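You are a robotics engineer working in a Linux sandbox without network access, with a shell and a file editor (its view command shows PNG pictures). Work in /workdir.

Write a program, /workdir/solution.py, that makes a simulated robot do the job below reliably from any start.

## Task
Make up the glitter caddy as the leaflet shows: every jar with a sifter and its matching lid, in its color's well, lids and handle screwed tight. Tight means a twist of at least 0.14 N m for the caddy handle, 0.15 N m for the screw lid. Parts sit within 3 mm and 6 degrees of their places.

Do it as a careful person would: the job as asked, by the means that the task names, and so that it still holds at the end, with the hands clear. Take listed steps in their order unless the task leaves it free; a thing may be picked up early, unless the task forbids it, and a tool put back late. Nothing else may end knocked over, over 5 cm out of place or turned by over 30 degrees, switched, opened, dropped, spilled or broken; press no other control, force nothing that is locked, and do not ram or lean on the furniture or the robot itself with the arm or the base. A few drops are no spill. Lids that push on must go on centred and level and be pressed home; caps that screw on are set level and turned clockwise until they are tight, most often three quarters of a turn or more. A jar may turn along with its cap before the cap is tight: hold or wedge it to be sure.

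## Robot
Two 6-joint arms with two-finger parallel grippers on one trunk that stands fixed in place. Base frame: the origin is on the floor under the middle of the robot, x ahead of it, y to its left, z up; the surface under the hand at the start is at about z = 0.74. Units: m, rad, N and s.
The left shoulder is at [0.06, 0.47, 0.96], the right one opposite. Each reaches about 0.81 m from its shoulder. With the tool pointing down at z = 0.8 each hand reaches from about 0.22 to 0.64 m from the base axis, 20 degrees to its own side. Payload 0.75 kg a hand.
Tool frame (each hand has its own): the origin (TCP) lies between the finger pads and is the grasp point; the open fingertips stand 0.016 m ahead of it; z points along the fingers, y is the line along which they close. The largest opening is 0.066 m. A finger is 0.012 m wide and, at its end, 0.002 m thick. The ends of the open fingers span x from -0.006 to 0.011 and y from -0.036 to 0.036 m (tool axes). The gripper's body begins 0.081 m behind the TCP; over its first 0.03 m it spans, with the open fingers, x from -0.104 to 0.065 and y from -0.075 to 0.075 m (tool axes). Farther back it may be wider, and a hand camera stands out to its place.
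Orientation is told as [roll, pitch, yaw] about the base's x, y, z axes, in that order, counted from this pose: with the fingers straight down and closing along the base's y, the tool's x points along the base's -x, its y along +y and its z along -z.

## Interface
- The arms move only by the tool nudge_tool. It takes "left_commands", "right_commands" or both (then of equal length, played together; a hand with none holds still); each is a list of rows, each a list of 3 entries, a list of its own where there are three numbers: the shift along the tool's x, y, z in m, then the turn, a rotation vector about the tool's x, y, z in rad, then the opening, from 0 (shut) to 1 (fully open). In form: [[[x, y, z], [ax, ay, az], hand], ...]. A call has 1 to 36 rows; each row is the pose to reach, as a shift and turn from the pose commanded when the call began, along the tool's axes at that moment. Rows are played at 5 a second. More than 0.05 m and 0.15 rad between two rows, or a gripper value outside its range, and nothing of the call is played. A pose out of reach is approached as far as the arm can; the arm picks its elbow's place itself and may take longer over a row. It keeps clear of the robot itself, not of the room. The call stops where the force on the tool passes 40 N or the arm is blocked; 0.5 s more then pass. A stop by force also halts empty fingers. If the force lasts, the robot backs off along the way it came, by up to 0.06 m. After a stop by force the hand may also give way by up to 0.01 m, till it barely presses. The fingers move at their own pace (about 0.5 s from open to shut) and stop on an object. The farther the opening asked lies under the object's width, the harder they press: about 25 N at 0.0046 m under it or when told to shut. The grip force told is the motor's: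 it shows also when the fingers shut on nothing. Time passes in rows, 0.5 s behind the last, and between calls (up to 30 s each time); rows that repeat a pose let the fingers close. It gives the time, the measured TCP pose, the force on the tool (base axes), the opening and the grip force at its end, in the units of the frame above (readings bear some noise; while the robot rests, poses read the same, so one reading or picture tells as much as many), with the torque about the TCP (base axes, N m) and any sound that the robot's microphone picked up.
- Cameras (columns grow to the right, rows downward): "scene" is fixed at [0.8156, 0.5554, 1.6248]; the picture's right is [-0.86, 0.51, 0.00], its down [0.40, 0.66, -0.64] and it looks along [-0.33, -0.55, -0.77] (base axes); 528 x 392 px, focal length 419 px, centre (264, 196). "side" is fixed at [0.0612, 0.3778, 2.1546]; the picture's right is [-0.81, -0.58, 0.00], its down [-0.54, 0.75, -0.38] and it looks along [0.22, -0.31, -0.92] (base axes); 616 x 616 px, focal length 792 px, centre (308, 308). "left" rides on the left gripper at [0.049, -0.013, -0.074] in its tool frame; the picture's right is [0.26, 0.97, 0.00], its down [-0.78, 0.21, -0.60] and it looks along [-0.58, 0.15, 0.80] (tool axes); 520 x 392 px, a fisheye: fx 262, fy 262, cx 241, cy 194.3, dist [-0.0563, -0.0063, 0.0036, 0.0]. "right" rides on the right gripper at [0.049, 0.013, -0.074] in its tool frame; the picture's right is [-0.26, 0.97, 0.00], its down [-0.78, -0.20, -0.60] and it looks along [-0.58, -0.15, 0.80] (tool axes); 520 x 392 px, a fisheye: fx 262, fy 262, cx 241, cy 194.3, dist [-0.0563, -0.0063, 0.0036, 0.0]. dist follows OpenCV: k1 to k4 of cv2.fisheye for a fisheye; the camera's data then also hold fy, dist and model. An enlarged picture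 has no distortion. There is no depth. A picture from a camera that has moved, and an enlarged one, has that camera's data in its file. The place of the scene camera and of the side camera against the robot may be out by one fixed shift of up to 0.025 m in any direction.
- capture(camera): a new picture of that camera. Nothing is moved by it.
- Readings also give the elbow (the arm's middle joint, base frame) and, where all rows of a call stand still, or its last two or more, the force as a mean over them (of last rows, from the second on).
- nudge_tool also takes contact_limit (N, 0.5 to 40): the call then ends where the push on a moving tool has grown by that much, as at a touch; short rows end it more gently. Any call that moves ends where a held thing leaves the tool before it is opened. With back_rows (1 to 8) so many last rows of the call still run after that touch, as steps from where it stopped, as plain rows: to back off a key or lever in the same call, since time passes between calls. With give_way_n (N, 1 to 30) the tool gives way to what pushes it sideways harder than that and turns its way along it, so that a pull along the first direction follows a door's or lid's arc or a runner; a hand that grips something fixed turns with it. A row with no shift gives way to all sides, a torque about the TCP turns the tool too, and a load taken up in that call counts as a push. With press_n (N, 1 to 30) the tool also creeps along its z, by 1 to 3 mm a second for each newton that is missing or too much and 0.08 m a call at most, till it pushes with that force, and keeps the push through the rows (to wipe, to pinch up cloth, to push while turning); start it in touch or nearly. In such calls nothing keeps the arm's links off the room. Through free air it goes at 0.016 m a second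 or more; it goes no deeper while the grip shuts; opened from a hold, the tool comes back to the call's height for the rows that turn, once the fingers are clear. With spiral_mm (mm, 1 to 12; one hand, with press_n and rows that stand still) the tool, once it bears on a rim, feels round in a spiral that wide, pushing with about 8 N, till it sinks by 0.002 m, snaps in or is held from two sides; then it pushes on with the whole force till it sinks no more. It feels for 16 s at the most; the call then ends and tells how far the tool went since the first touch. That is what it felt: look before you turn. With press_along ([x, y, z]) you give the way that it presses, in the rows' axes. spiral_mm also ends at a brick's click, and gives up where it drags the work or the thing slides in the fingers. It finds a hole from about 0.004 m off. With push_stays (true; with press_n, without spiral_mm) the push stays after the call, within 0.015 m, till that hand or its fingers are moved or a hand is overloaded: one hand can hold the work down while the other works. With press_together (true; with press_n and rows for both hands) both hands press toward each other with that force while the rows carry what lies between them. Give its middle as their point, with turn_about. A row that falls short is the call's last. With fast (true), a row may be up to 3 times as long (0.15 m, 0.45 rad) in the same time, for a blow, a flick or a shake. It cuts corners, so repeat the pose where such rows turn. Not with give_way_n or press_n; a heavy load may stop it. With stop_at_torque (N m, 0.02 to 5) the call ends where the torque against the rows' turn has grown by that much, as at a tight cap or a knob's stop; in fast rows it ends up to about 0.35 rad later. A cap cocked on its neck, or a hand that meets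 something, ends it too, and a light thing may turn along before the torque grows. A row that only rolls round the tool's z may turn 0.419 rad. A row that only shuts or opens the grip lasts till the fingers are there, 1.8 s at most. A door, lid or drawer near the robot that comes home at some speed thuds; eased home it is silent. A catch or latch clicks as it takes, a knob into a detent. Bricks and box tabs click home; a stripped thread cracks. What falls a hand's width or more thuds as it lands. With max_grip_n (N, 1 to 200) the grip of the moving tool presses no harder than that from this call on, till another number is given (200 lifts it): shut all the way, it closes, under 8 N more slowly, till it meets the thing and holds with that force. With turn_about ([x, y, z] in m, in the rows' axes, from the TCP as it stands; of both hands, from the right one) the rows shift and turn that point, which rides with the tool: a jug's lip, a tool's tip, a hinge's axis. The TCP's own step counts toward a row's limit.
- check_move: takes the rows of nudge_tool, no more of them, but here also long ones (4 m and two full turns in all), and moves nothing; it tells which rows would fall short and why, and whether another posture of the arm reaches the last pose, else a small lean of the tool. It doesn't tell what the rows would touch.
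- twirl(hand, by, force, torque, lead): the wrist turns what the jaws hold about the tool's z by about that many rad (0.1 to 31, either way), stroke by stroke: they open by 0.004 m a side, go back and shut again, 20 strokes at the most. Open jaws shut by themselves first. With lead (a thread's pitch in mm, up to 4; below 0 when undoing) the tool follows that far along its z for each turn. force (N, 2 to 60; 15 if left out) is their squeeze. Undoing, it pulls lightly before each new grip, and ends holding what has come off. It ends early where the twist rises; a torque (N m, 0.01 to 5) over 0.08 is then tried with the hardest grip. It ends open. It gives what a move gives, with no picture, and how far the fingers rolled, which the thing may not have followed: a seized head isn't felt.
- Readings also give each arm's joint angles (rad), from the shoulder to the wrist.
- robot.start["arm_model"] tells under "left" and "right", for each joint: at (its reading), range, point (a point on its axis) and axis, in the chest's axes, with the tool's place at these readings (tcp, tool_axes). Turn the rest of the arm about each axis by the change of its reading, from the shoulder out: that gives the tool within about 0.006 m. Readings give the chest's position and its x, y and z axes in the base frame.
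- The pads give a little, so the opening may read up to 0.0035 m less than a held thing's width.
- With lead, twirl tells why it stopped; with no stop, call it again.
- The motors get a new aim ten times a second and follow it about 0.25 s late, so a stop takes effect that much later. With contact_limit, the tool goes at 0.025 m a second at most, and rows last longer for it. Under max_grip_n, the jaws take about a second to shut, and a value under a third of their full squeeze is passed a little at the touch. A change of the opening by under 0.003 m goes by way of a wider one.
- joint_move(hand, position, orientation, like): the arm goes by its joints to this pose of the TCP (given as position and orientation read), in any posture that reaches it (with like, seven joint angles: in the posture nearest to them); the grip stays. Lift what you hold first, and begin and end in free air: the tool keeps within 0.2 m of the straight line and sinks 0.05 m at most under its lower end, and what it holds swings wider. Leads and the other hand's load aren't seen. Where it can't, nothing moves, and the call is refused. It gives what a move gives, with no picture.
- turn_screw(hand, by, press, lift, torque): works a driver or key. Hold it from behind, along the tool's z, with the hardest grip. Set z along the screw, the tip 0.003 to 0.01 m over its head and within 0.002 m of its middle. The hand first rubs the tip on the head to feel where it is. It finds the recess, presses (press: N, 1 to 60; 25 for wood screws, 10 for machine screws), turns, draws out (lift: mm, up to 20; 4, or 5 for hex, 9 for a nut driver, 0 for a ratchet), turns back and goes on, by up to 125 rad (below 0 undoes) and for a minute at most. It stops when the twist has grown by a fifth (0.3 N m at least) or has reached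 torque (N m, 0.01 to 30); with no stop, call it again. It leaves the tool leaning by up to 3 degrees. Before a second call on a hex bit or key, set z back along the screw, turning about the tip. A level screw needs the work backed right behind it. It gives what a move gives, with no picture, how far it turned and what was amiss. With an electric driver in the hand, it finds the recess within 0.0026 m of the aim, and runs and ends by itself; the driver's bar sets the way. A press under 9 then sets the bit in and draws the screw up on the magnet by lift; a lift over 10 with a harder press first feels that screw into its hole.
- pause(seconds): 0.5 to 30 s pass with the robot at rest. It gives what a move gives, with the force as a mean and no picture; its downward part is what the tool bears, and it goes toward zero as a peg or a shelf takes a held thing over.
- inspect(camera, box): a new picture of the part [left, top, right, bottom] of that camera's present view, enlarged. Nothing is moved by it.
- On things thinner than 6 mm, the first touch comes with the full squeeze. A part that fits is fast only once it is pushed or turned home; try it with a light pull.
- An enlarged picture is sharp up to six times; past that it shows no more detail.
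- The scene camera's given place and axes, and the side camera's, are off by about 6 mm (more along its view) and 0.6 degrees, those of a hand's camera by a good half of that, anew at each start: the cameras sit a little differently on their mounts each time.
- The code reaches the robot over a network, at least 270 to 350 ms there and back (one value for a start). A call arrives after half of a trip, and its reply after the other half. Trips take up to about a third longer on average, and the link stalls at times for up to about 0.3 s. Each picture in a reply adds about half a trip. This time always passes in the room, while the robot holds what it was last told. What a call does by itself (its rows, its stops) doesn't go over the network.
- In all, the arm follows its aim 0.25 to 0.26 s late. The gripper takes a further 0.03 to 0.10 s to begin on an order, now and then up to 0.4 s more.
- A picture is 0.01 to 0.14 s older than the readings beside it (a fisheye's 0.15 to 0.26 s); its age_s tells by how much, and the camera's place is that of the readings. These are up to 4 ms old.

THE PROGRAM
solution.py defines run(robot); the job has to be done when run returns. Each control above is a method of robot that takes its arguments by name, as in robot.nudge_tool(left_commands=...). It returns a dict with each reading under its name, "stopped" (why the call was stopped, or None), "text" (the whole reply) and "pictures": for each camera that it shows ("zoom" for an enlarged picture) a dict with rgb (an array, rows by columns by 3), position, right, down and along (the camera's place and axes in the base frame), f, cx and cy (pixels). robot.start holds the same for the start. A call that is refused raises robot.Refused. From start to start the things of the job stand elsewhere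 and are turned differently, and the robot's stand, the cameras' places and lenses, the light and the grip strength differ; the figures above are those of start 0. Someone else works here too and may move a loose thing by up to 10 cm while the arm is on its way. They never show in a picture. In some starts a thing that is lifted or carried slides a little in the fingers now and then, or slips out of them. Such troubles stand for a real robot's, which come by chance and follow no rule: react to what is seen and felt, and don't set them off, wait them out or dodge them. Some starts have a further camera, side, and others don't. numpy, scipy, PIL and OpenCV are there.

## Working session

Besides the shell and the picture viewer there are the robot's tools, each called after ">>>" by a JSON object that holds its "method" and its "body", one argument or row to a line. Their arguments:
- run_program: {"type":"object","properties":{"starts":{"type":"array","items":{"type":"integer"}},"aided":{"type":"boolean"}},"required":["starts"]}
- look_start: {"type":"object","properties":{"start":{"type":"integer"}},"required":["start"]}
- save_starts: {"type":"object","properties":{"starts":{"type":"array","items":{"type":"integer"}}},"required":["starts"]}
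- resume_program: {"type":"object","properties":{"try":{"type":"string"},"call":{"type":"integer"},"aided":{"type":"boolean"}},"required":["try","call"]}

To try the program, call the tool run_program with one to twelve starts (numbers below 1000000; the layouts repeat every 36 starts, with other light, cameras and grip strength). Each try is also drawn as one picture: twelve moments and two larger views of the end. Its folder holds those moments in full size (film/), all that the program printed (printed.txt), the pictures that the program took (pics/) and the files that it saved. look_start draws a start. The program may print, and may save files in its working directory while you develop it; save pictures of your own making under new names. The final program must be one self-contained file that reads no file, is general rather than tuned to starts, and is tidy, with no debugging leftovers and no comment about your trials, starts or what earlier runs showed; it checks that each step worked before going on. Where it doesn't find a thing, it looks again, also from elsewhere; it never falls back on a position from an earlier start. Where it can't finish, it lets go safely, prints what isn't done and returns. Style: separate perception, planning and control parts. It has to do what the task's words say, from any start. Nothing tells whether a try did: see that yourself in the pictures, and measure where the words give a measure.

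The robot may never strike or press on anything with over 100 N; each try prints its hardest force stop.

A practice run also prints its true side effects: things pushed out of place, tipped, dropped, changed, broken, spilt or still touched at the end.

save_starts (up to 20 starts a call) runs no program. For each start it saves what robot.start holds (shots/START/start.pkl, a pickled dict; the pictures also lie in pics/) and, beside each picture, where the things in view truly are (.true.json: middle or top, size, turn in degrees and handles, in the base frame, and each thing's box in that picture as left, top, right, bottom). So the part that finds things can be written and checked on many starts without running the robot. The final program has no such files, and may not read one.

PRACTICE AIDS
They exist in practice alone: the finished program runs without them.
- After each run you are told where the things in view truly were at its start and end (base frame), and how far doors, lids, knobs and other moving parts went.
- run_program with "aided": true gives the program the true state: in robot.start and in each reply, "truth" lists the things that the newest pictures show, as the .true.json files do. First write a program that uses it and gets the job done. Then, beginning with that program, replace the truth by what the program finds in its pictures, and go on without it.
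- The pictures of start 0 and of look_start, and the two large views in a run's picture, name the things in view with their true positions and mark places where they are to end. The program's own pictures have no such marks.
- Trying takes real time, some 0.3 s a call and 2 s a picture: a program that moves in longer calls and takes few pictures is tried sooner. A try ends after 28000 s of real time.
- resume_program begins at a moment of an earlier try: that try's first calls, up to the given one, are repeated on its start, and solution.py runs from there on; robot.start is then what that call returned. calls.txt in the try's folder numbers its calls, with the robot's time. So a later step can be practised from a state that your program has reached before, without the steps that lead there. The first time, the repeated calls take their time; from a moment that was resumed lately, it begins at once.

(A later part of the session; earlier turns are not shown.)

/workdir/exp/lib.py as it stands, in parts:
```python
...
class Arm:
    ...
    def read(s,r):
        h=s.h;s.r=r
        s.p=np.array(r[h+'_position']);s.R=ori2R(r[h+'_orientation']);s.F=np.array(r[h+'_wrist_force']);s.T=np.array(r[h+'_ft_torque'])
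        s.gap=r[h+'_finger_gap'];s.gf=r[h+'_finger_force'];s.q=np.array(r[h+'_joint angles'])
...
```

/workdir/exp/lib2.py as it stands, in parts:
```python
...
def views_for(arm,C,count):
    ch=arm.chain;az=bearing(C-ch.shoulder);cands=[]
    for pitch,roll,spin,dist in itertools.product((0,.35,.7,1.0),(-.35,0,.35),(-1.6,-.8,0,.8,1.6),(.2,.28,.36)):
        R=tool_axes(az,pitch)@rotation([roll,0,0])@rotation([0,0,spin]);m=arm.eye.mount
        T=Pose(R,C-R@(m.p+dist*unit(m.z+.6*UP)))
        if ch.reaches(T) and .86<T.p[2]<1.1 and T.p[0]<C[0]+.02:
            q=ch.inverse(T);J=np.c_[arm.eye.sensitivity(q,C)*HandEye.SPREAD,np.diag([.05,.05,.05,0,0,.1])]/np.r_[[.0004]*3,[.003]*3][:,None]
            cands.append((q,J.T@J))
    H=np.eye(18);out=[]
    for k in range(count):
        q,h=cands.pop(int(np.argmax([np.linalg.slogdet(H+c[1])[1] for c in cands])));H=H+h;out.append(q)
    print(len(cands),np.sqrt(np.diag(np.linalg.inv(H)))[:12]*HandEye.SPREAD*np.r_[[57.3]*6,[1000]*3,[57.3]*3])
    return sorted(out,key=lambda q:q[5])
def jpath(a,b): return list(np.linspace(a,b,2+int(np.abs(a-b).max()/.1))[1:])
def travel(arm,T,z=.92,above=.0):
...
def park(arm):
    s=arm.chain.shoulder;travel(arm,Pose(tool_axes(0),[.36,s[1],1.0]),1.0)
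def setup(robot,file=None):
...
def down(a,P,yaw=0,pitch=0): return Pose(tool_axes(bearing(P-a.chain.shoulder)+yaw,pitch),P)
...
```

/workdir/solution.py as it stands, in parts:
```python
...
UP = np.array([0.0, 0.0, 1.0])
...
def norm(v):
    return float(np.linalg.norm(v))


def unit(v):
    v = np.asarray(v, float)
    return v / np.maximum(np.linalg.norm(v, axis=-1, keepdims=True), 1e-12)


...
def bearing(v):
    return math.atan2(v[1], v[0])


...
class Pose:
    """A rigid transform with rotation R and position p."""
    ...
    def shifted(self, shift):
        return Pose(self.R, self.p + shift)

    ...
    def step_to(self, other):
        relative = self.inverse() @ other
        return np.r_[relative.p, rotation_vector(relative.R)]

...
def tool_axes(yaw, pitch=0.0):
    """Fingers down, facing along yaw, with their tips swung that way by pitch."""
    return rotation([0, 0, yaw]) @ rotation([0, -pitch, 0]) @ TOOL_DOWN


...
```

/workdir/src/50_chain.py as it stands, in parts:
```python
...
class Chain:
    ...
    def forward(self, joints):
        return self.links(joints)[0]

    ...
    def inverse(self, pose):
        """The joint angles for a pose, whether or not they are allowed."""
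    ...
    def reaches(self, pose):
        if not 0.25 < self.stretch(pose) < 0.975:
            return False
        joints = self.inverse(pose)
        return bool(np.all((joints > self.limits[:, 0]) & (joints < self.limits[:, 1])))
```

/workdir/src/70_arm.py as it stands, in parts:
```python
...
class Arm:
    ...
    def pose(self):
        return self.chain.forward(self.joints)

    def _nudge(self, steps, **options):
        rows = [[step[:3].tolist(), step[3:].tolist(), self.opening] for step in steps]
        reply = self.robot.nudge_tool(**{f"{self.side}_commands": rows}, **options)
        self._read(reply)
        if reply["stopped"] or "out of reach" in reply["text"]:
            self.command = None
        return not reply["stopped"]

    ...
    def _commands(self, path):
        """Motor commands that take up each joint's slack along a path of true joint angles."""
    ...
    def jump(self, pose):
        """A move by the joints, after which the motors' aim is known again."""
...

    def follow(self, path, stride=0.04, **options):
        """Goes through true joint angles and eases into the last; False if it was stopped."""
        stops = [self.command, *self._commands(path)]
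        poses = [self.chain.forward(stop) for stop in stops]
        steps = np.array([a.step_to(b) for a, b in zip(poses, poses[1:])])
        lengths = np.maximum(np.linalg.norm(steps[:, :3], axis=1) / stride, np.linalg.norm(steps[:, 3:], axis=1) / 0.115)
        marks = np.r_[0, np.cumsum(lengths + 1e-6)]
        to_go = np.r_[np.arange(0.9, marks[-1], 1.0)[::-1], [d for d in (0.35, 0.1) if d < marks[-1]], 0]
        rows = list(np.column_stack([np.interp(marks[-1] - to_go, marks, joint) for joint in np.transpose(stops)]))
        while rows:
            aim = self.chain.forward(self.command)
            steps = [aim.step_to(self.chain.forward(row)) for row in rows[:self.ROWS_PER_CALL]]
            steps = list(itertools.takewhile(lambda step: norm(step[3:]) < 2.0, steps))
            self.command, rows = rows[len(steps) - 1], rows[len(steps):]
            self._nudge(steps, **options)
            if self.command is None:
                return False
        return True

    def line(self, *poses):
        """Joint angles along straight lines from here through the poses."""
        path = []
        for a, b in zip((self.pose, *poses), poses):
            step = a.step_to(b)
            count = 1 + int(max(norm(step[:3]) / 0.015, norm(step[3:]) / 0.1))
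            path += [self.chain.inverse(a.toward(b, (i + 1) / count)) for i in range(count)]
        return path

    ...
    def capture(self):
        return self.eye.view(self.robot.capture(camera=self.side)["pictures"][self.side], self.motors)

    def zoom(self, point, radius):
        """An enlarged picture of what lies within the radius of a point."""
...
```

View /workdir/view/m.png

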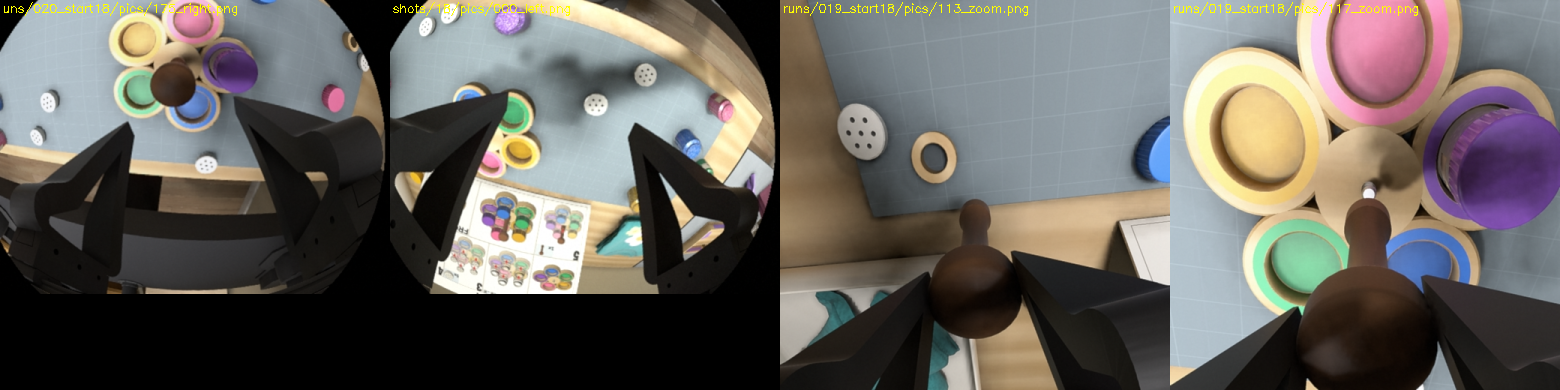

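```bash
cd /workdir && python3 - <<'EOF'
s=open('src/70_arm.py').read()
a=s.index('    def follow(');b=s.index('    def line(')
s=s[:a]+'''    def follow(self, path, stride=0.04, **options):
        """Goes through true joint angles and eases into the last; False if it was stopped."""
        stops = [self.command]
        for command in self._commands(path):
            stops += joint_steps(stops[-1], command, 0.04)
        poses = [self.chain.forward(stop) for stop in stops]
        steps = np.array([a.step_to(b) for a, b in zip(poses, poses[1:])])
        lengths = np.maximum(np.linalg.norm(steps[:, :3], axis=1) / stride, np.linalg.norm(steps[:, 3:], axis=1) / 0.12)
        marks = np.r_[0, np.cumsum(lengths + 1e-6)]
        to_go = np.r_[np.arange(0.9, marks[-1], 1.0)[::-1], [d for d in (0.35, 0.1) if d < marks[-1]], 0]
        rows = list(np.column_stack([np.interp(marks[-1] - to_go, marks, joint) for joint in np.transpose(stops)]))
        while rows:
            aim = self.chain.forward(self.command)
            steps = [aim.step_to(self.chain.forward(row)) for row in rows[:self.ROWS_PER_CALL]]
            steps = list(itertools.takewhile(lambda step: norm(step[3:]) < 2.0, steps))
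            self.command, rows = rows[len(steps) - 1], rows[len(steps):]
            self._nudge(steps, **options)
            if self.command is None:
                return False
        return True

'''+s[b:]
open('src/70_arm.py','w').write(s)
open('src/50_chain.py','a').write('''def joint_steps(start, end, step):
    return list(np.linspace(start, end, 2 + int(np.abs(end - start).max() / step))[1:])


''')
s=open('exp/lib2.py').read()
s=s.replace("and T.p[0]<C[0]+.02:","and T.p[0]<C[0]+.02 and unit((T@m).p-C)[2]>.6:")
open('exp/lib2.py','w').write(s)
EOF
cat > exp/e8.py <<'EOF'
def look_pose(a,P,dist,slant=0.15):
    m=a.eye.mount;az=bearing(P-a.chain.shoulder)
    for p in np.arange(slant,1.2,.05):
        R=tool_axes(az,p-.27);T=Pose(R,P-R@(m.p+dist*unit(m.z+1.3*UP)))
        if a.chain.reaches(T): return T
def run(robot):
    rb,L,R=setup(robot);D=[]
    def keep(v,tag,P): D.append(dict(tag=tag,P=P,R=v.pose.R,p=v.pose.p,told=v.told_pose.p,f=v.f,truth=rb.truth))
    for a,ys in ((L,(.40,.15)),(R,(-.48,-.27,-.06))):
        pts=[(.36,y) for y in ys]+[(.62,y) for y in ys[::-1]]
        for x,y in pts:
            P=np.array([x,y,.76]);T=look_pose(a,P,.42);a.follow(jpath(a.joints,a.chain.inverse(T)));keep(a.zoom(P,.18),'survey',P)
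            if x>.5: keep(a.capture(),'wide',P)
        for i,t in sorted(enumerate(rb.truth),key=lambda e:-abs(e[1]['centre'][1])):
            P=np.array(t['centre'])
            if i and (P[1]>0)==(a is L):
                for p in np.arange(0,1.2,.05):
                    T=down(a,P+UP*t['size'][2]/2*np.cos(np.radians(t['tilt'])),np.random.uniform(-1,1)*(p==0),p);T=T.shifted(-.08*T.z)
                    if a.chain.reaches(T): break
                travel(a,T);keep(a.zoom(P,.09 if 'handle' in t['name'] else .06),t['name'],P)
        park(a)
    pickle.dump(D,open('data.pkl','wb'))
    if abs(rb.truth[0]['centre'][0]-.506)<.0005:
        T=Pose(tool_axes(-1.2,1.2),[.28,.12,.95]);L.jump(T)
        for yaw,g in ((-1.2+np.pi,.066),(-1.2+np.pi/2,.066),(-1.2,.02)):
            R.opening=g/.066;travel(R,Pose(tool_axes(yaw),[.385,-.15,.87]));v=L.zoom(R.pose.p+UP*.09,.15);keep(v,'grip',(R.pose.R,R.pose.p))
        pickle.dump(D,open('data.pkl','wb'))
EOF
cat src/*.py exp/lib2.py exp/e8.py > solution.py && python3 -c "import solution"
```

```text
(no output)
```

>>> {"method": "run_program", "body": {
  "starts": [18,0,4,13,23,7],
  "aided": true
}}

```text
start 18: the program ran to its end; ended at 190 s after 98 calls; force stops 0; side effects: none; picture: runs/021_start18/film.png
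truly, at the start (base frame, m): caddy base middle [0.506, -0.061, 0.765], turned -87.0 degrees; sifter middle [0.324, 0.15, 0.756], turned 66.0 degrees; sealed glitter jar middle [0.306, 0.316, 0.776], turned -90.0 degrees; sifter middle [0.396, 0.096, 0.756], turned 106.0 degrees; sealed glitter jar middle [0.559, 0.259, 0.776], turned 92.0 degrees; sifter middle [0.32, -0.231, 0.756], turned -1.0 degrees; sealed glitter jar middle [0.448, 0.378, 0.776], turned -116.0 degrees; sifter middle [0.297, -0.177, 0.756], turned 19.0 degrees; sealed glitter jar middle [0.401, 0.286, 0.776], turned -164.0 degrees; sifter middle [0.548, -0.463, 0.756], turned -97.0 degrees; sealed glitter jar middle [0.303, -0.054, 0.776], turned -5.0 degrees; caddy handle middle [0.601, -0.38, 0.804], turned -26.0 degrees; screw lid middle [0.451, -0.387, 0.759], turned -96.0 degrees; screw lid middle [0.723, -0.308, 0.751], turned 67.0 degrees; screw lid middle [0.352, -0.437, 0.759], turned -16.0 degrees; screw lid middle [0.583, -0.219, 0.759], turned -42.0 degrees
truly, at the end (base frame, m): caddy base middle [0.506, -0.061, 0.765], turned -87.0 degrees; sifter middle [0.324, 0.15, 0.756], turned 66.0 degrees; sealed glitter jar middle [0.306, 0.316, 0.776], turned -90.0 degrees; sifter middle [0.396, 0.096, 0.756], turned 106.0 degrees; sealed glitter jar middle [0.559, 0.259, 0.776], turned 92.0 degrees; sifter middle [0.32, -0.231, 0.756], turned -1.0 degrees; sealed glitter jar middle [0.448, 0.378, 0.776], turned -116.0 degrees; sifter middle [0.297, -0.177, 0.756], turned 19.0 degrees; sealed glitter jar middle [0.401, 0.286, 0.776], turned -164.0 degrees; sifter middle [0.548, -0.463, 0.756], turned -97.0 degrees; sealed glitter jar middle [0.303, -0.054, 0.776], turned -5.0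 degrees; caddy handle middle [0.601, -0.38, 0.804], turned -26.0 degrees; screw lid middle [0.451, -0.387, 0.759], turned -96.0 degrees; screw lid middle [0.723, -0.308, 0.751], turned 67.0 degrees; screw lid middle [0.352, -0.437, 0.759], turned -16.0 degrees; screw lid middle [0.583, -0.219, 0.759], turned -42.0 degrees

start 0: the program ran to its end; ended at 163 s after 89 calls; force stops 0; side effects: none; picture: runs/021_start0/film.png
truly, at the start (base frame, m): caddy base middle [0.536, -0.05, 0.765], turned -90.0 degrees; sifter middle [0.542, 0.376, 0.756], turned -60.0 degrees; sealed glitter jar middle [0.38, 0.257, 0.776], turned -104.0 degrees; sifter middle [0.409, 0.131, 0.756], turned 63.0 degrees; sealed glitter jar middle [0.479, 0.093, 0.776], turned 16.0 degrees; sifter middle [0.3, -0.011, 0.748], turned -166.0 degrees; sealed glitter jar middle [0.457, 0.228, 0.776], turned -31.0 degrees; sifter middle [0.442, -0.18, 0.756], turned 96.0 degrees; sealed glitter jar middle [0.369, 0.395, 0.773], turned -144.0 degrees; sifter middle [0.569, -0.425, 0.756], turned 164.0 degrees; sealed glitter jar middle [0.6, 0.135, 0.776], turned -2.0 degrees; caddy handle middle [0.697, -0.455, 0.794], turned 138.0 degrees; screw lid middle [0.33, -0.282, 0.758], turned -80.0 degrees; screw lid middle [0.476, -0.344, 0.759], turned -43.0 degrees; screw lid middle [0.411, -0.437, 0.759], turned -151.0 degrees; screw lid middle [0.337, -0.199, 0.759], turned 49.0 degrees
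truly, at the end (base frame, m): caddy base middle [0.536, -0.05, 0.765], turned -90.0 degrees; sifter middle [0.542, 0.376, 0.756], turned -60.0 degrees; sealed glitter jar middle [0.38, 0.257, 0.776], turned -104.0 degrees; sifter middle [0.409, 0.131, 0.756], turned 63.0 degrees; sealed glitter jar middle [0.479, 0.093, 0.776], turned 16.0 degrees; sifter middle [0.3, -0.011, 0.748], turned -166.0 degrees; sealed glitter jar middle [0.457, 0.228, 0.776], turned -31.0 degrees; sifter middle [0.442, -0.18, 0.756], turned 96.0 degrees; sealed glitter jar middle [0.369, 0.395, 0.773], turned -144.0 degrees; sifter middle [0.569, -0.425, 0.756], turned 164.0 degrees; sealed glitter jar middle [0.6, 0.135, 0.776], turned -2.0 degrees; caddy handle middle [0.697, -0.455, 0.794], turned 138.0 degrees; screw lid middle [0.33, -0.282, 0.758], turned -80.0 degrees; screw lid middle [0.476, -0.344, 0.759], turned -43.0 degrees; screw lid middle [0.411, -0.437, 0.759], turned -151.0 degrees; screw lid middle [0.337, -0.199, 0.759], turned 49.0 degrees

start 4: the program ran to its end; ended at 176 s after 91 calls; force stops 0; side effects: none; picture: runs/021_start4/film.png
truly, at the start (base frame, m): caddy base middle [0.503, -0.119, 0.765], turned 101.0 degrees; sifter middle [0.279, -0.008, 0.753], turned -171.0 degrees; sealed glitter jar middle [0.358, 0.069, 0.776], turned -70.0 degrees; sifter middle [0.275, 0.106, 0.752], turned -93.0 degrees; sealed glitter jar middle [0.542, 0.305, 0.776], turned 28.0 degrees; sifter middle [0.468, 0.205, 0.756], turned 98.0 degrees; sealed glitter jar middle [0.423, 0.383, 0.762], turned -3.0 degrees; sifter middle [0.59, -0.299, 0.756], turned -97.0 degrees; sealed glitter jar middle [0.49, 0.066, 0.776], turned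 32.0 degrees; sifter middle [0.316, -0.299, 0.756], turned 103.0 degrees; sealed glitter jar middle [0.262, -0.122, 0.772], turned 58.0 degrees; caddy handle middle [0.609, -0.586, 0.754], turned 177.0 degrees; screw lid middle [0.633, -0.365, 0.755], turned -110.0 degrees; screw lid middle [0.478, -0.493, 0.759], turned -117.0 degrees; screw lid middle [0.305, -0.389, 0.759], turned -180.0 degrees; screw lid middle [0.495, -0.318, 0.759], turned 6.0 degrees
truly, at the end (base frame, m): caddy base middle [0.503, -0.119, 0.765], turned 101.0 degrees; sifter middle [0.279, -0.008, 0.753], turned -171.0 degrees; sealed glitter jar middle [0.358, 0.069, 0.776], turned -70.0 degrees; sifter middle [0.275, 0.106, 0.752], turned -93.0 degrees; sealed glitter jar middle [0.542, 0.305, 0.776], turned 28.0 degrees; sifter middle [0.468, 0.205, 0.756], turned 98.0 degrees; sealed glitter jar middle [0.423, 0.383, 0.762], turned -3.0 degrees; sifter middle [0.59, -0.299, 0.756], turned -97.0 degrees; sealed glitter jar middle [0.49, 0.066, 0.776], turned 32.0 degrees; sifter middle [0.316, -0.299, 0.756], turned 103.0 degrees; sealed glitter jar middle [0.262, -0.122, 0.772], turned 58.0 degrees; caddy handle middle [0.609, -0.586, 0.754], turned 177.0 degrees; screw lid middle [0.633, -0.365, 0.755], turned -110.0 degrees; screw lid middle [0.478, -0.493, 0.759], turned -117.0 degrees; screw lid middle [0.305, -0.389, 0.759], turned -180.0 degrees; screw lid middle [0.495, -0.318, 0.759], turned 6.0 degrees

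start 13: the program ran to its end; ended at 164 s after 88 calls; force stops 0; side effects: none; picture: runs/021_start13/film.png
truly, at the start (base frame, m): caddy base middle [0.536, -0.05, 0.765], turned -90.0 degrees; sifter middle [0.634, 0.151, 0.756], turned -127.0 degrees; sealed glitter jar middle [0.518, 0.376, 0.776], turned -121.0 degrees; sifter middle [0.326, -0.257, 0.753], turned 94.0 degrees; sealed glitter jar middle [0.313, 0.284, 0.772], turned 153.0 degrees; sifter middle [0.365, 0.195, 0.756], turned -134.0 degrees; sealed glitter jar middle [0.393, 0.431, 0.762], turned -3.0 degrees; sifter middle [0.387, -0.094, 0.756], turned -86.0 degrees; sealed glitter jar middle [0.491, 0.236, 0.776], turned 21.0 degrees; sifter middle [0.446, -0.216, 0.756], turned 141.0 degrees; sealed glitter jar middle [0.539, 0.134, 0.776], turned -153.0 degrees; caddy handle middle [0.654, -0.388, 0.804], turned -5.0 degrees; screw lid middle [0.371, -0.359, 0.759], turned -28.0 degrees; screw lid middle [0.518, -0.403, 0.759], turned 63.0 degrees; screw lid middle [0.566, -0.325, 0.759], turned -140.0 degrees; screw lid middle [0.644, -0.47, 0.759], turned -67.0 degrees
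truly, at the end (base frame, m): caddy base middle [0.536, -0.05, 0.765], turned -90.0 degrees; sifter middle [0.634, 0.151, 0.756], turned -127.0 degrees; sealed glitter jar middle [0.518, 0.376, 0.776], turned -121.0 degrees; sifter middle [0.326, -0.257, 0.753], turned 94.0 degrees; sealed glitter jar middle [0.313, 0.284, 0.772], turned 153.0 degrees; sifter middle [0.365, 0.195, 0.756], turned -134.0 degrees; sealed glitter jar middle [0.393, 0.431, 0.762], turned -3.0 degrees; sifter middle [0.387, -0.094, 0.756], turned -86.0 degrees; sealed glitter jar middle [0.491, 0.236, 0.776], turned 21.0 degrees; sifter middle [0.446, -0.216, 0.756], turned 141.0 degrees; sealed glitter jar middle [0.539, 0.134, 0.776], turned -153.0 degrees; caddy handle middle [0.654, -0.388, 0.804], turned -5.0 degrees; screw lid middle [0.371, -0.359, 0.759], turned -28.0 degrees; screw lid middle [0.518, -0.403, 0.759], turned 63.0 degrees; screw lid middle [0.566, -0.325, 0.759], turned -140.0 degrees; screw lid middle [0.644, -0.47, 0.759], turned -67.0 degrees

start 23: the program ran to its end; ended at 171 s after 89 calls; force stops 0; side effects: none; picture: runs/021_start23/film.png
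truly, at the start (base frame, m): caddy base middle [0.536, -0.05, 0.765], turned -90.0 degrees; sifter middle [0.476, 0.292, 0.756], turned 50.0 degrees; sealed glitter jar middle [0.371, 0.231, 0.776], turned -98.0 degrees; sifter middle [0.595, -0.236, 0.756], turned 104.0 degrees; sealed glitter jar middle [0.523, 0.096, 0.776], turned 108.0 degrees; sifter middle [0.404, -0.022, 0.756], turned 92.0 degrees; sealed glitter jar middle [0.467, 0.201, 0.776], turned -38.0 degrees; sifter middle [0.503, -0.245, 0.756], turned -7.0 degrees; sealed glitter jar middle [0.601, 0.317, 0.776], turned 85.0 degrees; sifter middle [0.539, -0.536, 0.748], turned 113.0 degrees; sealed glitter jar middle [0.314, 0.083, 0.772], turned -111.0 degrees; caddy handle middle [0.403, -0.541, 0.754], turned -174.0 degrees; screw lid middle [0.51, -0.427, 0.759], turned 159.0 degrees; screw lid middle [0.653, -0.338, 0.759], turned -50.0 degrees; screw lid middle [0.417, -0.195, 0.759], turned -6.0 degrees; screw lid middle [0.319, -0.212, 0.756], turned -97.0 degrees
truly, at the end (base frame, m): caddy base middle [0.536, -0.05, 0.765], turned -90.0 degrees; sifter middle [0.476, 0.292, 0.756], turned 50.0 degrees; sealed glitter jar middle [0.371, 0.231, 0.776], turned -98.0 degrees; sifter middle [0.595, -0.236, 0.756], turned 104.0 degrees; sealed glitter jar middle [0.523, 0.096, 0.776], turned 108.0 degrees; sifter middle [0.404, -0.022, 0.756], turned 92.0 degrees; sealed glitter jar middle [0.467, 0.201, 0.776], turned -38.0 degrees; sifter middle [0.503, -0.245, 0.756], turned -7.0 degrees; sealed glitter jar middle [0.601, 0.317, 0.776], turned 85.0 degrees; sifter middle [0.539, -0.536, 0.748], turned 113.0 degrees; sealed glitter jar middle [0.314, 0.083, 0.772], turned -111.0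 degrees; caddy handle middle [0.403, -0.541, 0.754], turned -174.0 degrees; screw lid middle [0.51, -0.427, 0.759], turned 159.0 degrees; screw lid middle [0.653, -0.338, 0.759], turned -50.0 degrees; screw lid middle [0.417, -0.195, 0.759], turned -6.0 degrees; screw lid middle [0.319, -0.212, 0.756], turned -97.0 degrees

start 7: the program ran to its end; ended at 159 s after 88 calls; force stops 0; side effects: none; picture: runs/021_start7/film.png
truly, at the start (base frame, m): caddy base middle [0.536, -0.05, 0.765], turned -90.0 degrees; sifter middle [0.56, 0.242, 0.756], turned -94.0 degrees; sealed glitter jar middle [0.486, 0.138, 0.776], turned 165.0 degrees; sifter middle [0.325, 0.12, 0.752], turned 102.0 degrees; sealed glitter jar middle [0.528, 0.443, 0.768], turned -165.0 degrees; sifter middle [0.626, 0.097, 0.756], turned 51.0 degrees; sealed glitter jar middle [0.341, 0.374, 0.776], turned 128.0 degrees; sifter middle [0.466, -0.405, 0.756], turned 54.0 degrees; sealed glitter jar middle [0.63, 0.227, 0.776], turned 164.0 degrees; sifter middle [0.681, -0.353, 0.749], turned 3.0 degrees; sealed glitter jar middle [0.35, 0.297, 0.776], turned 76.0 degrees; caddy handle middle [0.303, -0.276, 0.796], turned -117.0 degrees; screw lid middle [0.386, -0.321, 0.759], turned 159.0 degrees; screw lid middle [0.422, -0.221, 0.759], turned 71.0 degrees; screw lid middle [0.339, -0.416, 0.759], turned 34.0 degrees; screw lid middle [0.535, -0.489, 0.757], turned 72.0 degrees
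truly, at the end (base frame, m): caddy base middle [0.536, -0.05, 0.765], turned -90.0 degrees; sifter middle [0.56, 0.242, 0.756], turned -94.0 degrees; sealed glitter jar middle [0.486, 0.138, 0.776], turned 165.0 degrees; sifter middle [0.325, 0.12, 0.752], turned 102.0 degrees; sealed glitter jar middle [0.528, 0.443, 0.768], turned -165.0 degrees; sifter middle [0.626, 0.097, 0.756], turned 51.0 degrees; sealed glitter jar middle [0.341, 0.374, 0.776], turned 128.0 degrees; sifter middle [0.466, -0.405, 0.756], turned 54.0 degrees; sealed glitter jar middle [0.63, 0.227, 0.776], turned 164.0 degrees; sifter middle [0.681, -0.353, 0.749], turned 3.0 degrees; sealed glitter jar middle [0.35, 0.297, 0.776], turned 76.0 degrees; caddy handle middle [0.303, -0.276, 0.796], turned -117.0 degrees; screw lid middle [0.386, -0.321, 0.759], turned 159.0 degrees; screw lid middle [0.422, -0.221, 0.759], turned 71.0 degrees; screw lid middle [0.339, -0.416, 0.759], turned 34.0 degrees; screw lid middle [0.535, -0.489, 0.757], turned 72.0 degrees
```

```bash
cd /workdir; for d in runs/021*; do echo $d; grep -E "^cal" $d/log.txt; grep -B2 "^CAL" $d/log.txt | head -2; grep sup $d/log.txt | awk '{printf "%.2f ",$2}'; echo; grep -E "^ #" $d/log.txt | grep -vE "[0-9]  $" | cut -c1-260 | head -5; done
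```

```text
runs/021_start0
cal 0.6913056373596191 [4.94 7.12 0.59 0.   0.   0.72]
[ 0.4   0.06 -0.25  1.31  1.13  2.04  0.19  3.71 -0.64  0.03  0.05  0.05]
[-0.31 -0.1  -0.05  3.1  -1.81 -1.39  1.11 -0.91 -1.45 -0.09  0.03  0.  ]
0.91 0.97 0.92 0.98 1.00 0.97 0.90 0.94 0.93 0.92 1.00 0.89 
runs/021_start13
cal 0.9637863636016846 [-2.54  3.04 -0.83  0.    0.    0.3 ]
[ 0.62 -0.15  0.37 -0.5   0.52  3.13 -0.37  0.13  0.07  0.02  0.4   0.32]
[  0.07   0.12  -0.3    1.02   0.27  -2.71  -1.68  -2.17 -10.65  -0.22  -0.31  -0.23]
0.90 0.91 0.89 0.97 1.00 0.97 0.90 0.92 0.93 0.90 1.00 0.89 
runs/021_start18
cal 0.7445135116577148 [-3.58 -7.13  0.49  0.    0.   -1.12]
[ 0.39 -0.07 -0.05 -3.08 -1.03 -1.57  0.02 -0.49  3.28  0.14 -0.   -0.01]
[ 0.24  0.33 -0.33 -2.71  2.74 -4.   -1.04 -0.11 -2.99  0.19  0.02 -0.  ]
0.91 0.88 0.91 0.94 0.97 1.00 0.95 0.98 0.89 0.99 0.97 0.93 
runs/021_start23
cal 0.821465253829956 [-2.08  2.43 -0.19  0.    0.    0.36]
[ 0.47 -0.04 -0.33 -0.83  2.28 -2.67 -0.31  0.47 -0.74 -0.01 -0.32 -0.24]
[ 0.88  0.1   0.03 -1.8  -0.09 -0.7  -0.21 -0.37 -2.81  0.26 -0.26 -0.19]
0.93 0.98 0.94 0.86 0.95 1.00 0.90 0.88 0.97 0.90 1.00 0.85 
runs/021_start4
cal 0.6473195552825928 [-3.75 -3.64 -0.35  0.    0.    0.38]
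[ 0.52 -0.17  0.39  0.26 -0.06  0.43 -1.94 -2.31  0.83 -0.11 -0.09 -0.04]
[ 0.18  0.09 -0.07  1.23 -1.7  -3.38 -2.2   0.72  4.32 -0.14  0.08  0.05]
0.99 0.88 0.96 0.97 0.90 0.92 1.00 0.99 0.99 1.00 0.92 0.98 
runs/021_start7
cal 0.7510576248168945 [2.22 3.08 0.63 0.   0.   0.27]
[-0.23  0.24 -0.33  1.83  0.41  1.05 -0.59  3.69  4.33  0.23 -0.23 -0.15]
[ 0.08 -0.04 -0.27  1.11 -0.98 -3.87  1.3  -0.14  2.99  0.08 -0.06 -0.09]
0.90 0.92 0.91 1.00 1.00 1.00 0.90 0.91 0.94 0.90 1.00 0.90 
```

```bash
cd /workdir && ls && wc -l src/*.py exp/*.py tools/*.py && cat src/00_head.py src/10_geometry.py src/20_parts.py src/30_view.py
```

```text
exp
log.txt
pics
runs
shots
solution.py
src
start0
tools
view
   13 src/00_head.py
   95 src/10_geometry.py
   17 src/20_parts.py
   90 src/30_view.py
  151 src/32_fit.py
   23 src/34_caddy.py
   67 src/44_calibration.py
   65 src/50_chain.py
  126 src/70_arm.py
   20 exp/e1.py
   22 exp/e2.py
   23 exp/e3.py
   15 exp/e4.py
    2 exp/e5.py
   27 exp/e6.py
   15 exp/e7.py
   27 exp/e8.py
   60 exp/lib.py
   83 exp/lib2.py
   19 exp/s18.py
   38 tools/a1.py
   23 tools/a3.py
   36 tools/colstat.py
   14 tools/dev.py
   32 tools/kin.py
   10 tools/lay.py
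   17 tools/map.py
   14 tools/mont.py
   34 tools/ortho.py
   22 tools/pnp0.py
   15 tools/t_caddy.py
   23 tools/t_caddy2.py
 1238 total
"""Makes up the glitter caddy: jars, sifters, lids and handle, in the leaflet's order."""

import itertools
import math
from dataclasses import dataclass, field
from functools import cached_property

import cv2
import numpy as np
from scipy import ndimage
from scipy.optimize import least_squares
from scipy.spatial.transform import Rotation

# ======================================================================
# Geometry
# ======================================================================

UP = np.array([0.0, 0.0, 1.0])
TOOL_DOWN = np.diag([-1.0, 1.0, -1.0])


def norm(v):
    return float(np.linalg.norm(v))


def unit(v):
    v = np.asarray(v, float)
    return v / np.maximum(np.linalg.norm(v, axis=-1, keepdims=True), 1e-12)


def angle_between(a, b):
    return math.acos(min(1.0, max(-1.0, float(unit(a) @ unit(b)))))


def heading(angle):
    """Level unit vector(s) at this angle from the x axis."""
    return np.stack([np.cos(angle), np.sin(angle), np.zeros_like(angle, float)], -1)


def bearing(v):
    return math.atan2(v[1], v[0])


def rotation(vector):
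    return cv2.Rodrigues(np.asarray(vector, float))[0]


def rotation_vector(matrix):
    return Rotation.from_matrix(matrix).as_rotvec()


def rotation_onto(a, b):
    """The smallest rotation that turns direction a into direction b."""
    axis = np.cross(a, b)
    if norm(axis) < 1e-9:
        axis = np.cross(a, [0.6, 0.8, 0.0])
    return rotation(unit(axis) * angle_between(a, b))


class Pose:
    """A rigid transform with rotation R and position p."""

    def __init__(self, R=None, p=(0.0, 0.0, 0.0)):
        self.R = np.eye(3) if R is None else np.asarray(R, float)
        self.p = np.array(p, float)

    @classmethod
    def along(cls, axis, p):
        return cls(rotation_onto(UP, unit(axis)), p)

    @property
    def z(self):
        return self.R[:, 2]

    def __matmul__(self, other):
        if isinstance(other, Pose):
            return Pose(self.R @ other.R, self.R @ other.p + self.p)
        return np.asarray(other, float) @ self.R.T + self.p

    def inverse(self):
        return Pose(self.R.T, -self.R.T @ self.p)

    def shifted(self, shift):
        return Pose(self.R, self.p + shift)

    def raised(self, height):
        return self.shifted(UP * height)

    def stepped(self, step):
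        """This pose after a shift and a turn (six numbers) in its own axes."""
        return self @ Pose(rotation(step[3:]), step[:3])

    def step_to(self, other):
        relative = self.inverse() @ other
        return np.r_[relative.p, rotation_vector(relative.R)]

    def toward(self, other, share):
        return self.stepped(self.step_to(other) * share)

    def turned_about(self, point, R):
        return Pose(R @ self.R, point + R @ (self.p - point))


def tool_axes(yaw, pitch=0.0):
    """Fingers down, facing along yaw, with their tips swung that way by pitch."""
    return rotation([0, 0, yaw]) @ rotation([0, -pitch, 0]) @ TOOL_DOWN


# ======================================================================
# The parts (lengths in metres, heights from each part's foot)
# ======================================================================

COLOURS = ("pink", "gold", "green", "blue", "purple")  # anticlockwise round the caddy

WELL_CIRCLE = 0.062
RING_RADII = (0.024, 0.0315)
CADDY_HEIGHT = 0.022
CADDY_RADIUS = 0.100


def well_centre(colour):
    """Middle of a well's mouth in the caddy's frame, whose origin is at the stud's root."""
    return WELL_CIRCLE * heading(2 * math.pi * COLOURS.index(colour) / 5)


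# ======================================================================
# Perception: pictures
# ======================================================================

class View:
    """A picture together with its lens and the pose of its camera."""

    def __init__(self, picture, pose=None):
        self.rgb = np.asarray(picture["rgb"], np.float32)
        self.height, self.width = self.rgb.shape[:2]
        self.f = float(picture["f"])
        self.centre = np.array([picture["cx"], picture["cy"]]) - 0.5
        fisheye = picture.get("model") == "fisheye"
        self.bend = np.r_[np.asarray(picture["dist"], float)[::-1], 1.0] if fisheye else None
        axes = np.column_stack([picture[k] for k in ("right", "down", "along")])
        self.told_pose = Pose(Rotation.from_matrix(axes).as_matrix(), picture["position"])
        self.pose = pose or self.told_pose

    def project(self, points):
        local = (np.asarray(points, float) - self.pose.p) @ self.pose.R
        across, depth = local[..., :2], local[..., 2:]
        if self.bend is None:
            return self.centre + self.f * across / np.maximum(depth, 1e-4)
        radius = np.maximum(np.linalg.norm(across, axis=-1, keepdims=True), 1e-9)
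        angle = np.arctan2(radius, depth)
        return self.centre + self.f * angle * np.polyval(self.bend, angle**2) * across / radius

    def rays(self, pixels):
        across = (np.asarray(pixels, float) - self.centre) / self.f
        if self.bend is not None:
            radius = np.maximum(np.linalg.norm(across, axis=-1, keepdims=True), 1e-9)
            angle = radius
            for _ in range(8):
                angle = np.minimum(radius / np.polyval(self.bend, angle**2), 1.55)
            across = across / radius * np.tan(angle)
        return unit(np.concatenate([across, np.ones_like(across[..., :1])], -1)) @ self.pose.R.T

    def on_level(self, pixels, z):
        rays = self.rays(pixels)
        return self.pose.p + rays * (z - self.pose.p[2]) / np.minimum(rays[..., 2:], -1e-3)

    def scale(self, point):
        """Pixels to a metre at this point."""
        sight = point - self.pose.p
        return self.f / (norm(sight) if self.bend is not None else max(sight @ self.pose.z, 0.01))

    def shows(self, pixels, margin=0.0):
        limit = np.array([self.width - 1, self.height - 1]) - margin
        return np.all((pixels >= margin) & (pixels <= limit), axis=-1)

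    @staticmethod
    def sample(image, pixels):
        grid = np.clip(pixels, -1e4, 1e4).astype(np.float32)
        values = cv2.remap(image, grid.reshape(-1, *grid.shape[-2:]), None, cv2.INTER_LINEAR,
                           borderMode=cv2.BORDER_REPLICATE)
        return values.reshape(grid.shape[:-1] + image.shape[2:])

    @cached_property
    def smooth(self):
        return cv2.GaussianBlur(self.rgb, (0, 0), 0.7 if self.bend is not None else 1.0)

    @cached_property
    def chroma(self):
        """Red against green and yellow against blue; shadows hardly change them."""
        red, green, blue = cv2.split(np.log(self.smooth + 8))
        return red - green, (red + green) / 2 - blue

    @cached_property
    def strengths(self):
        """For each paint, how strongly every pixel shows it."""
        a, b = self.chroma
        raw = {
            "pink": a - np.abs(b),
            "gold": b - 2.4 * np.abs(a),
            "green": -a - 2.0 * np.maximum(-b, 0) - 0.5 * np.maximum(b, 0) - 0.05,
            "blue": -0.55 * a - 0.83 * b - np.abs(0.83 * a - 0.55 * b) - 0.08,
            "purple": 0.6 * a - 0.8 * b - np.abs(0.8 * a + 0.6 * b),
            "brown": 1.5 * np.minimum(a - 0.5 * b, b - 0.4 * a),
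        }
        return {name: np.clip(value, 0, 0.45) for name, value in raw.items()}

    @cached_property
    def blind(self):
        """1 where the black fingers or the rim of the lens hide the room."""
        spread = self.smooth.max(axis=2) - self.smooth.min(axis=2)
        dark = (self.smooth.max(axis=2) < 48) & (spread < 14)
        dark = cv2.morphologyEx(dark.astype(np.uint8), cv2.MORPH_OPEN, np.ones((5, 5), np.uint8))
        return cv2.dilate(dark, np.ones((5, 5), np.uint8)).astype(np.float32)
```

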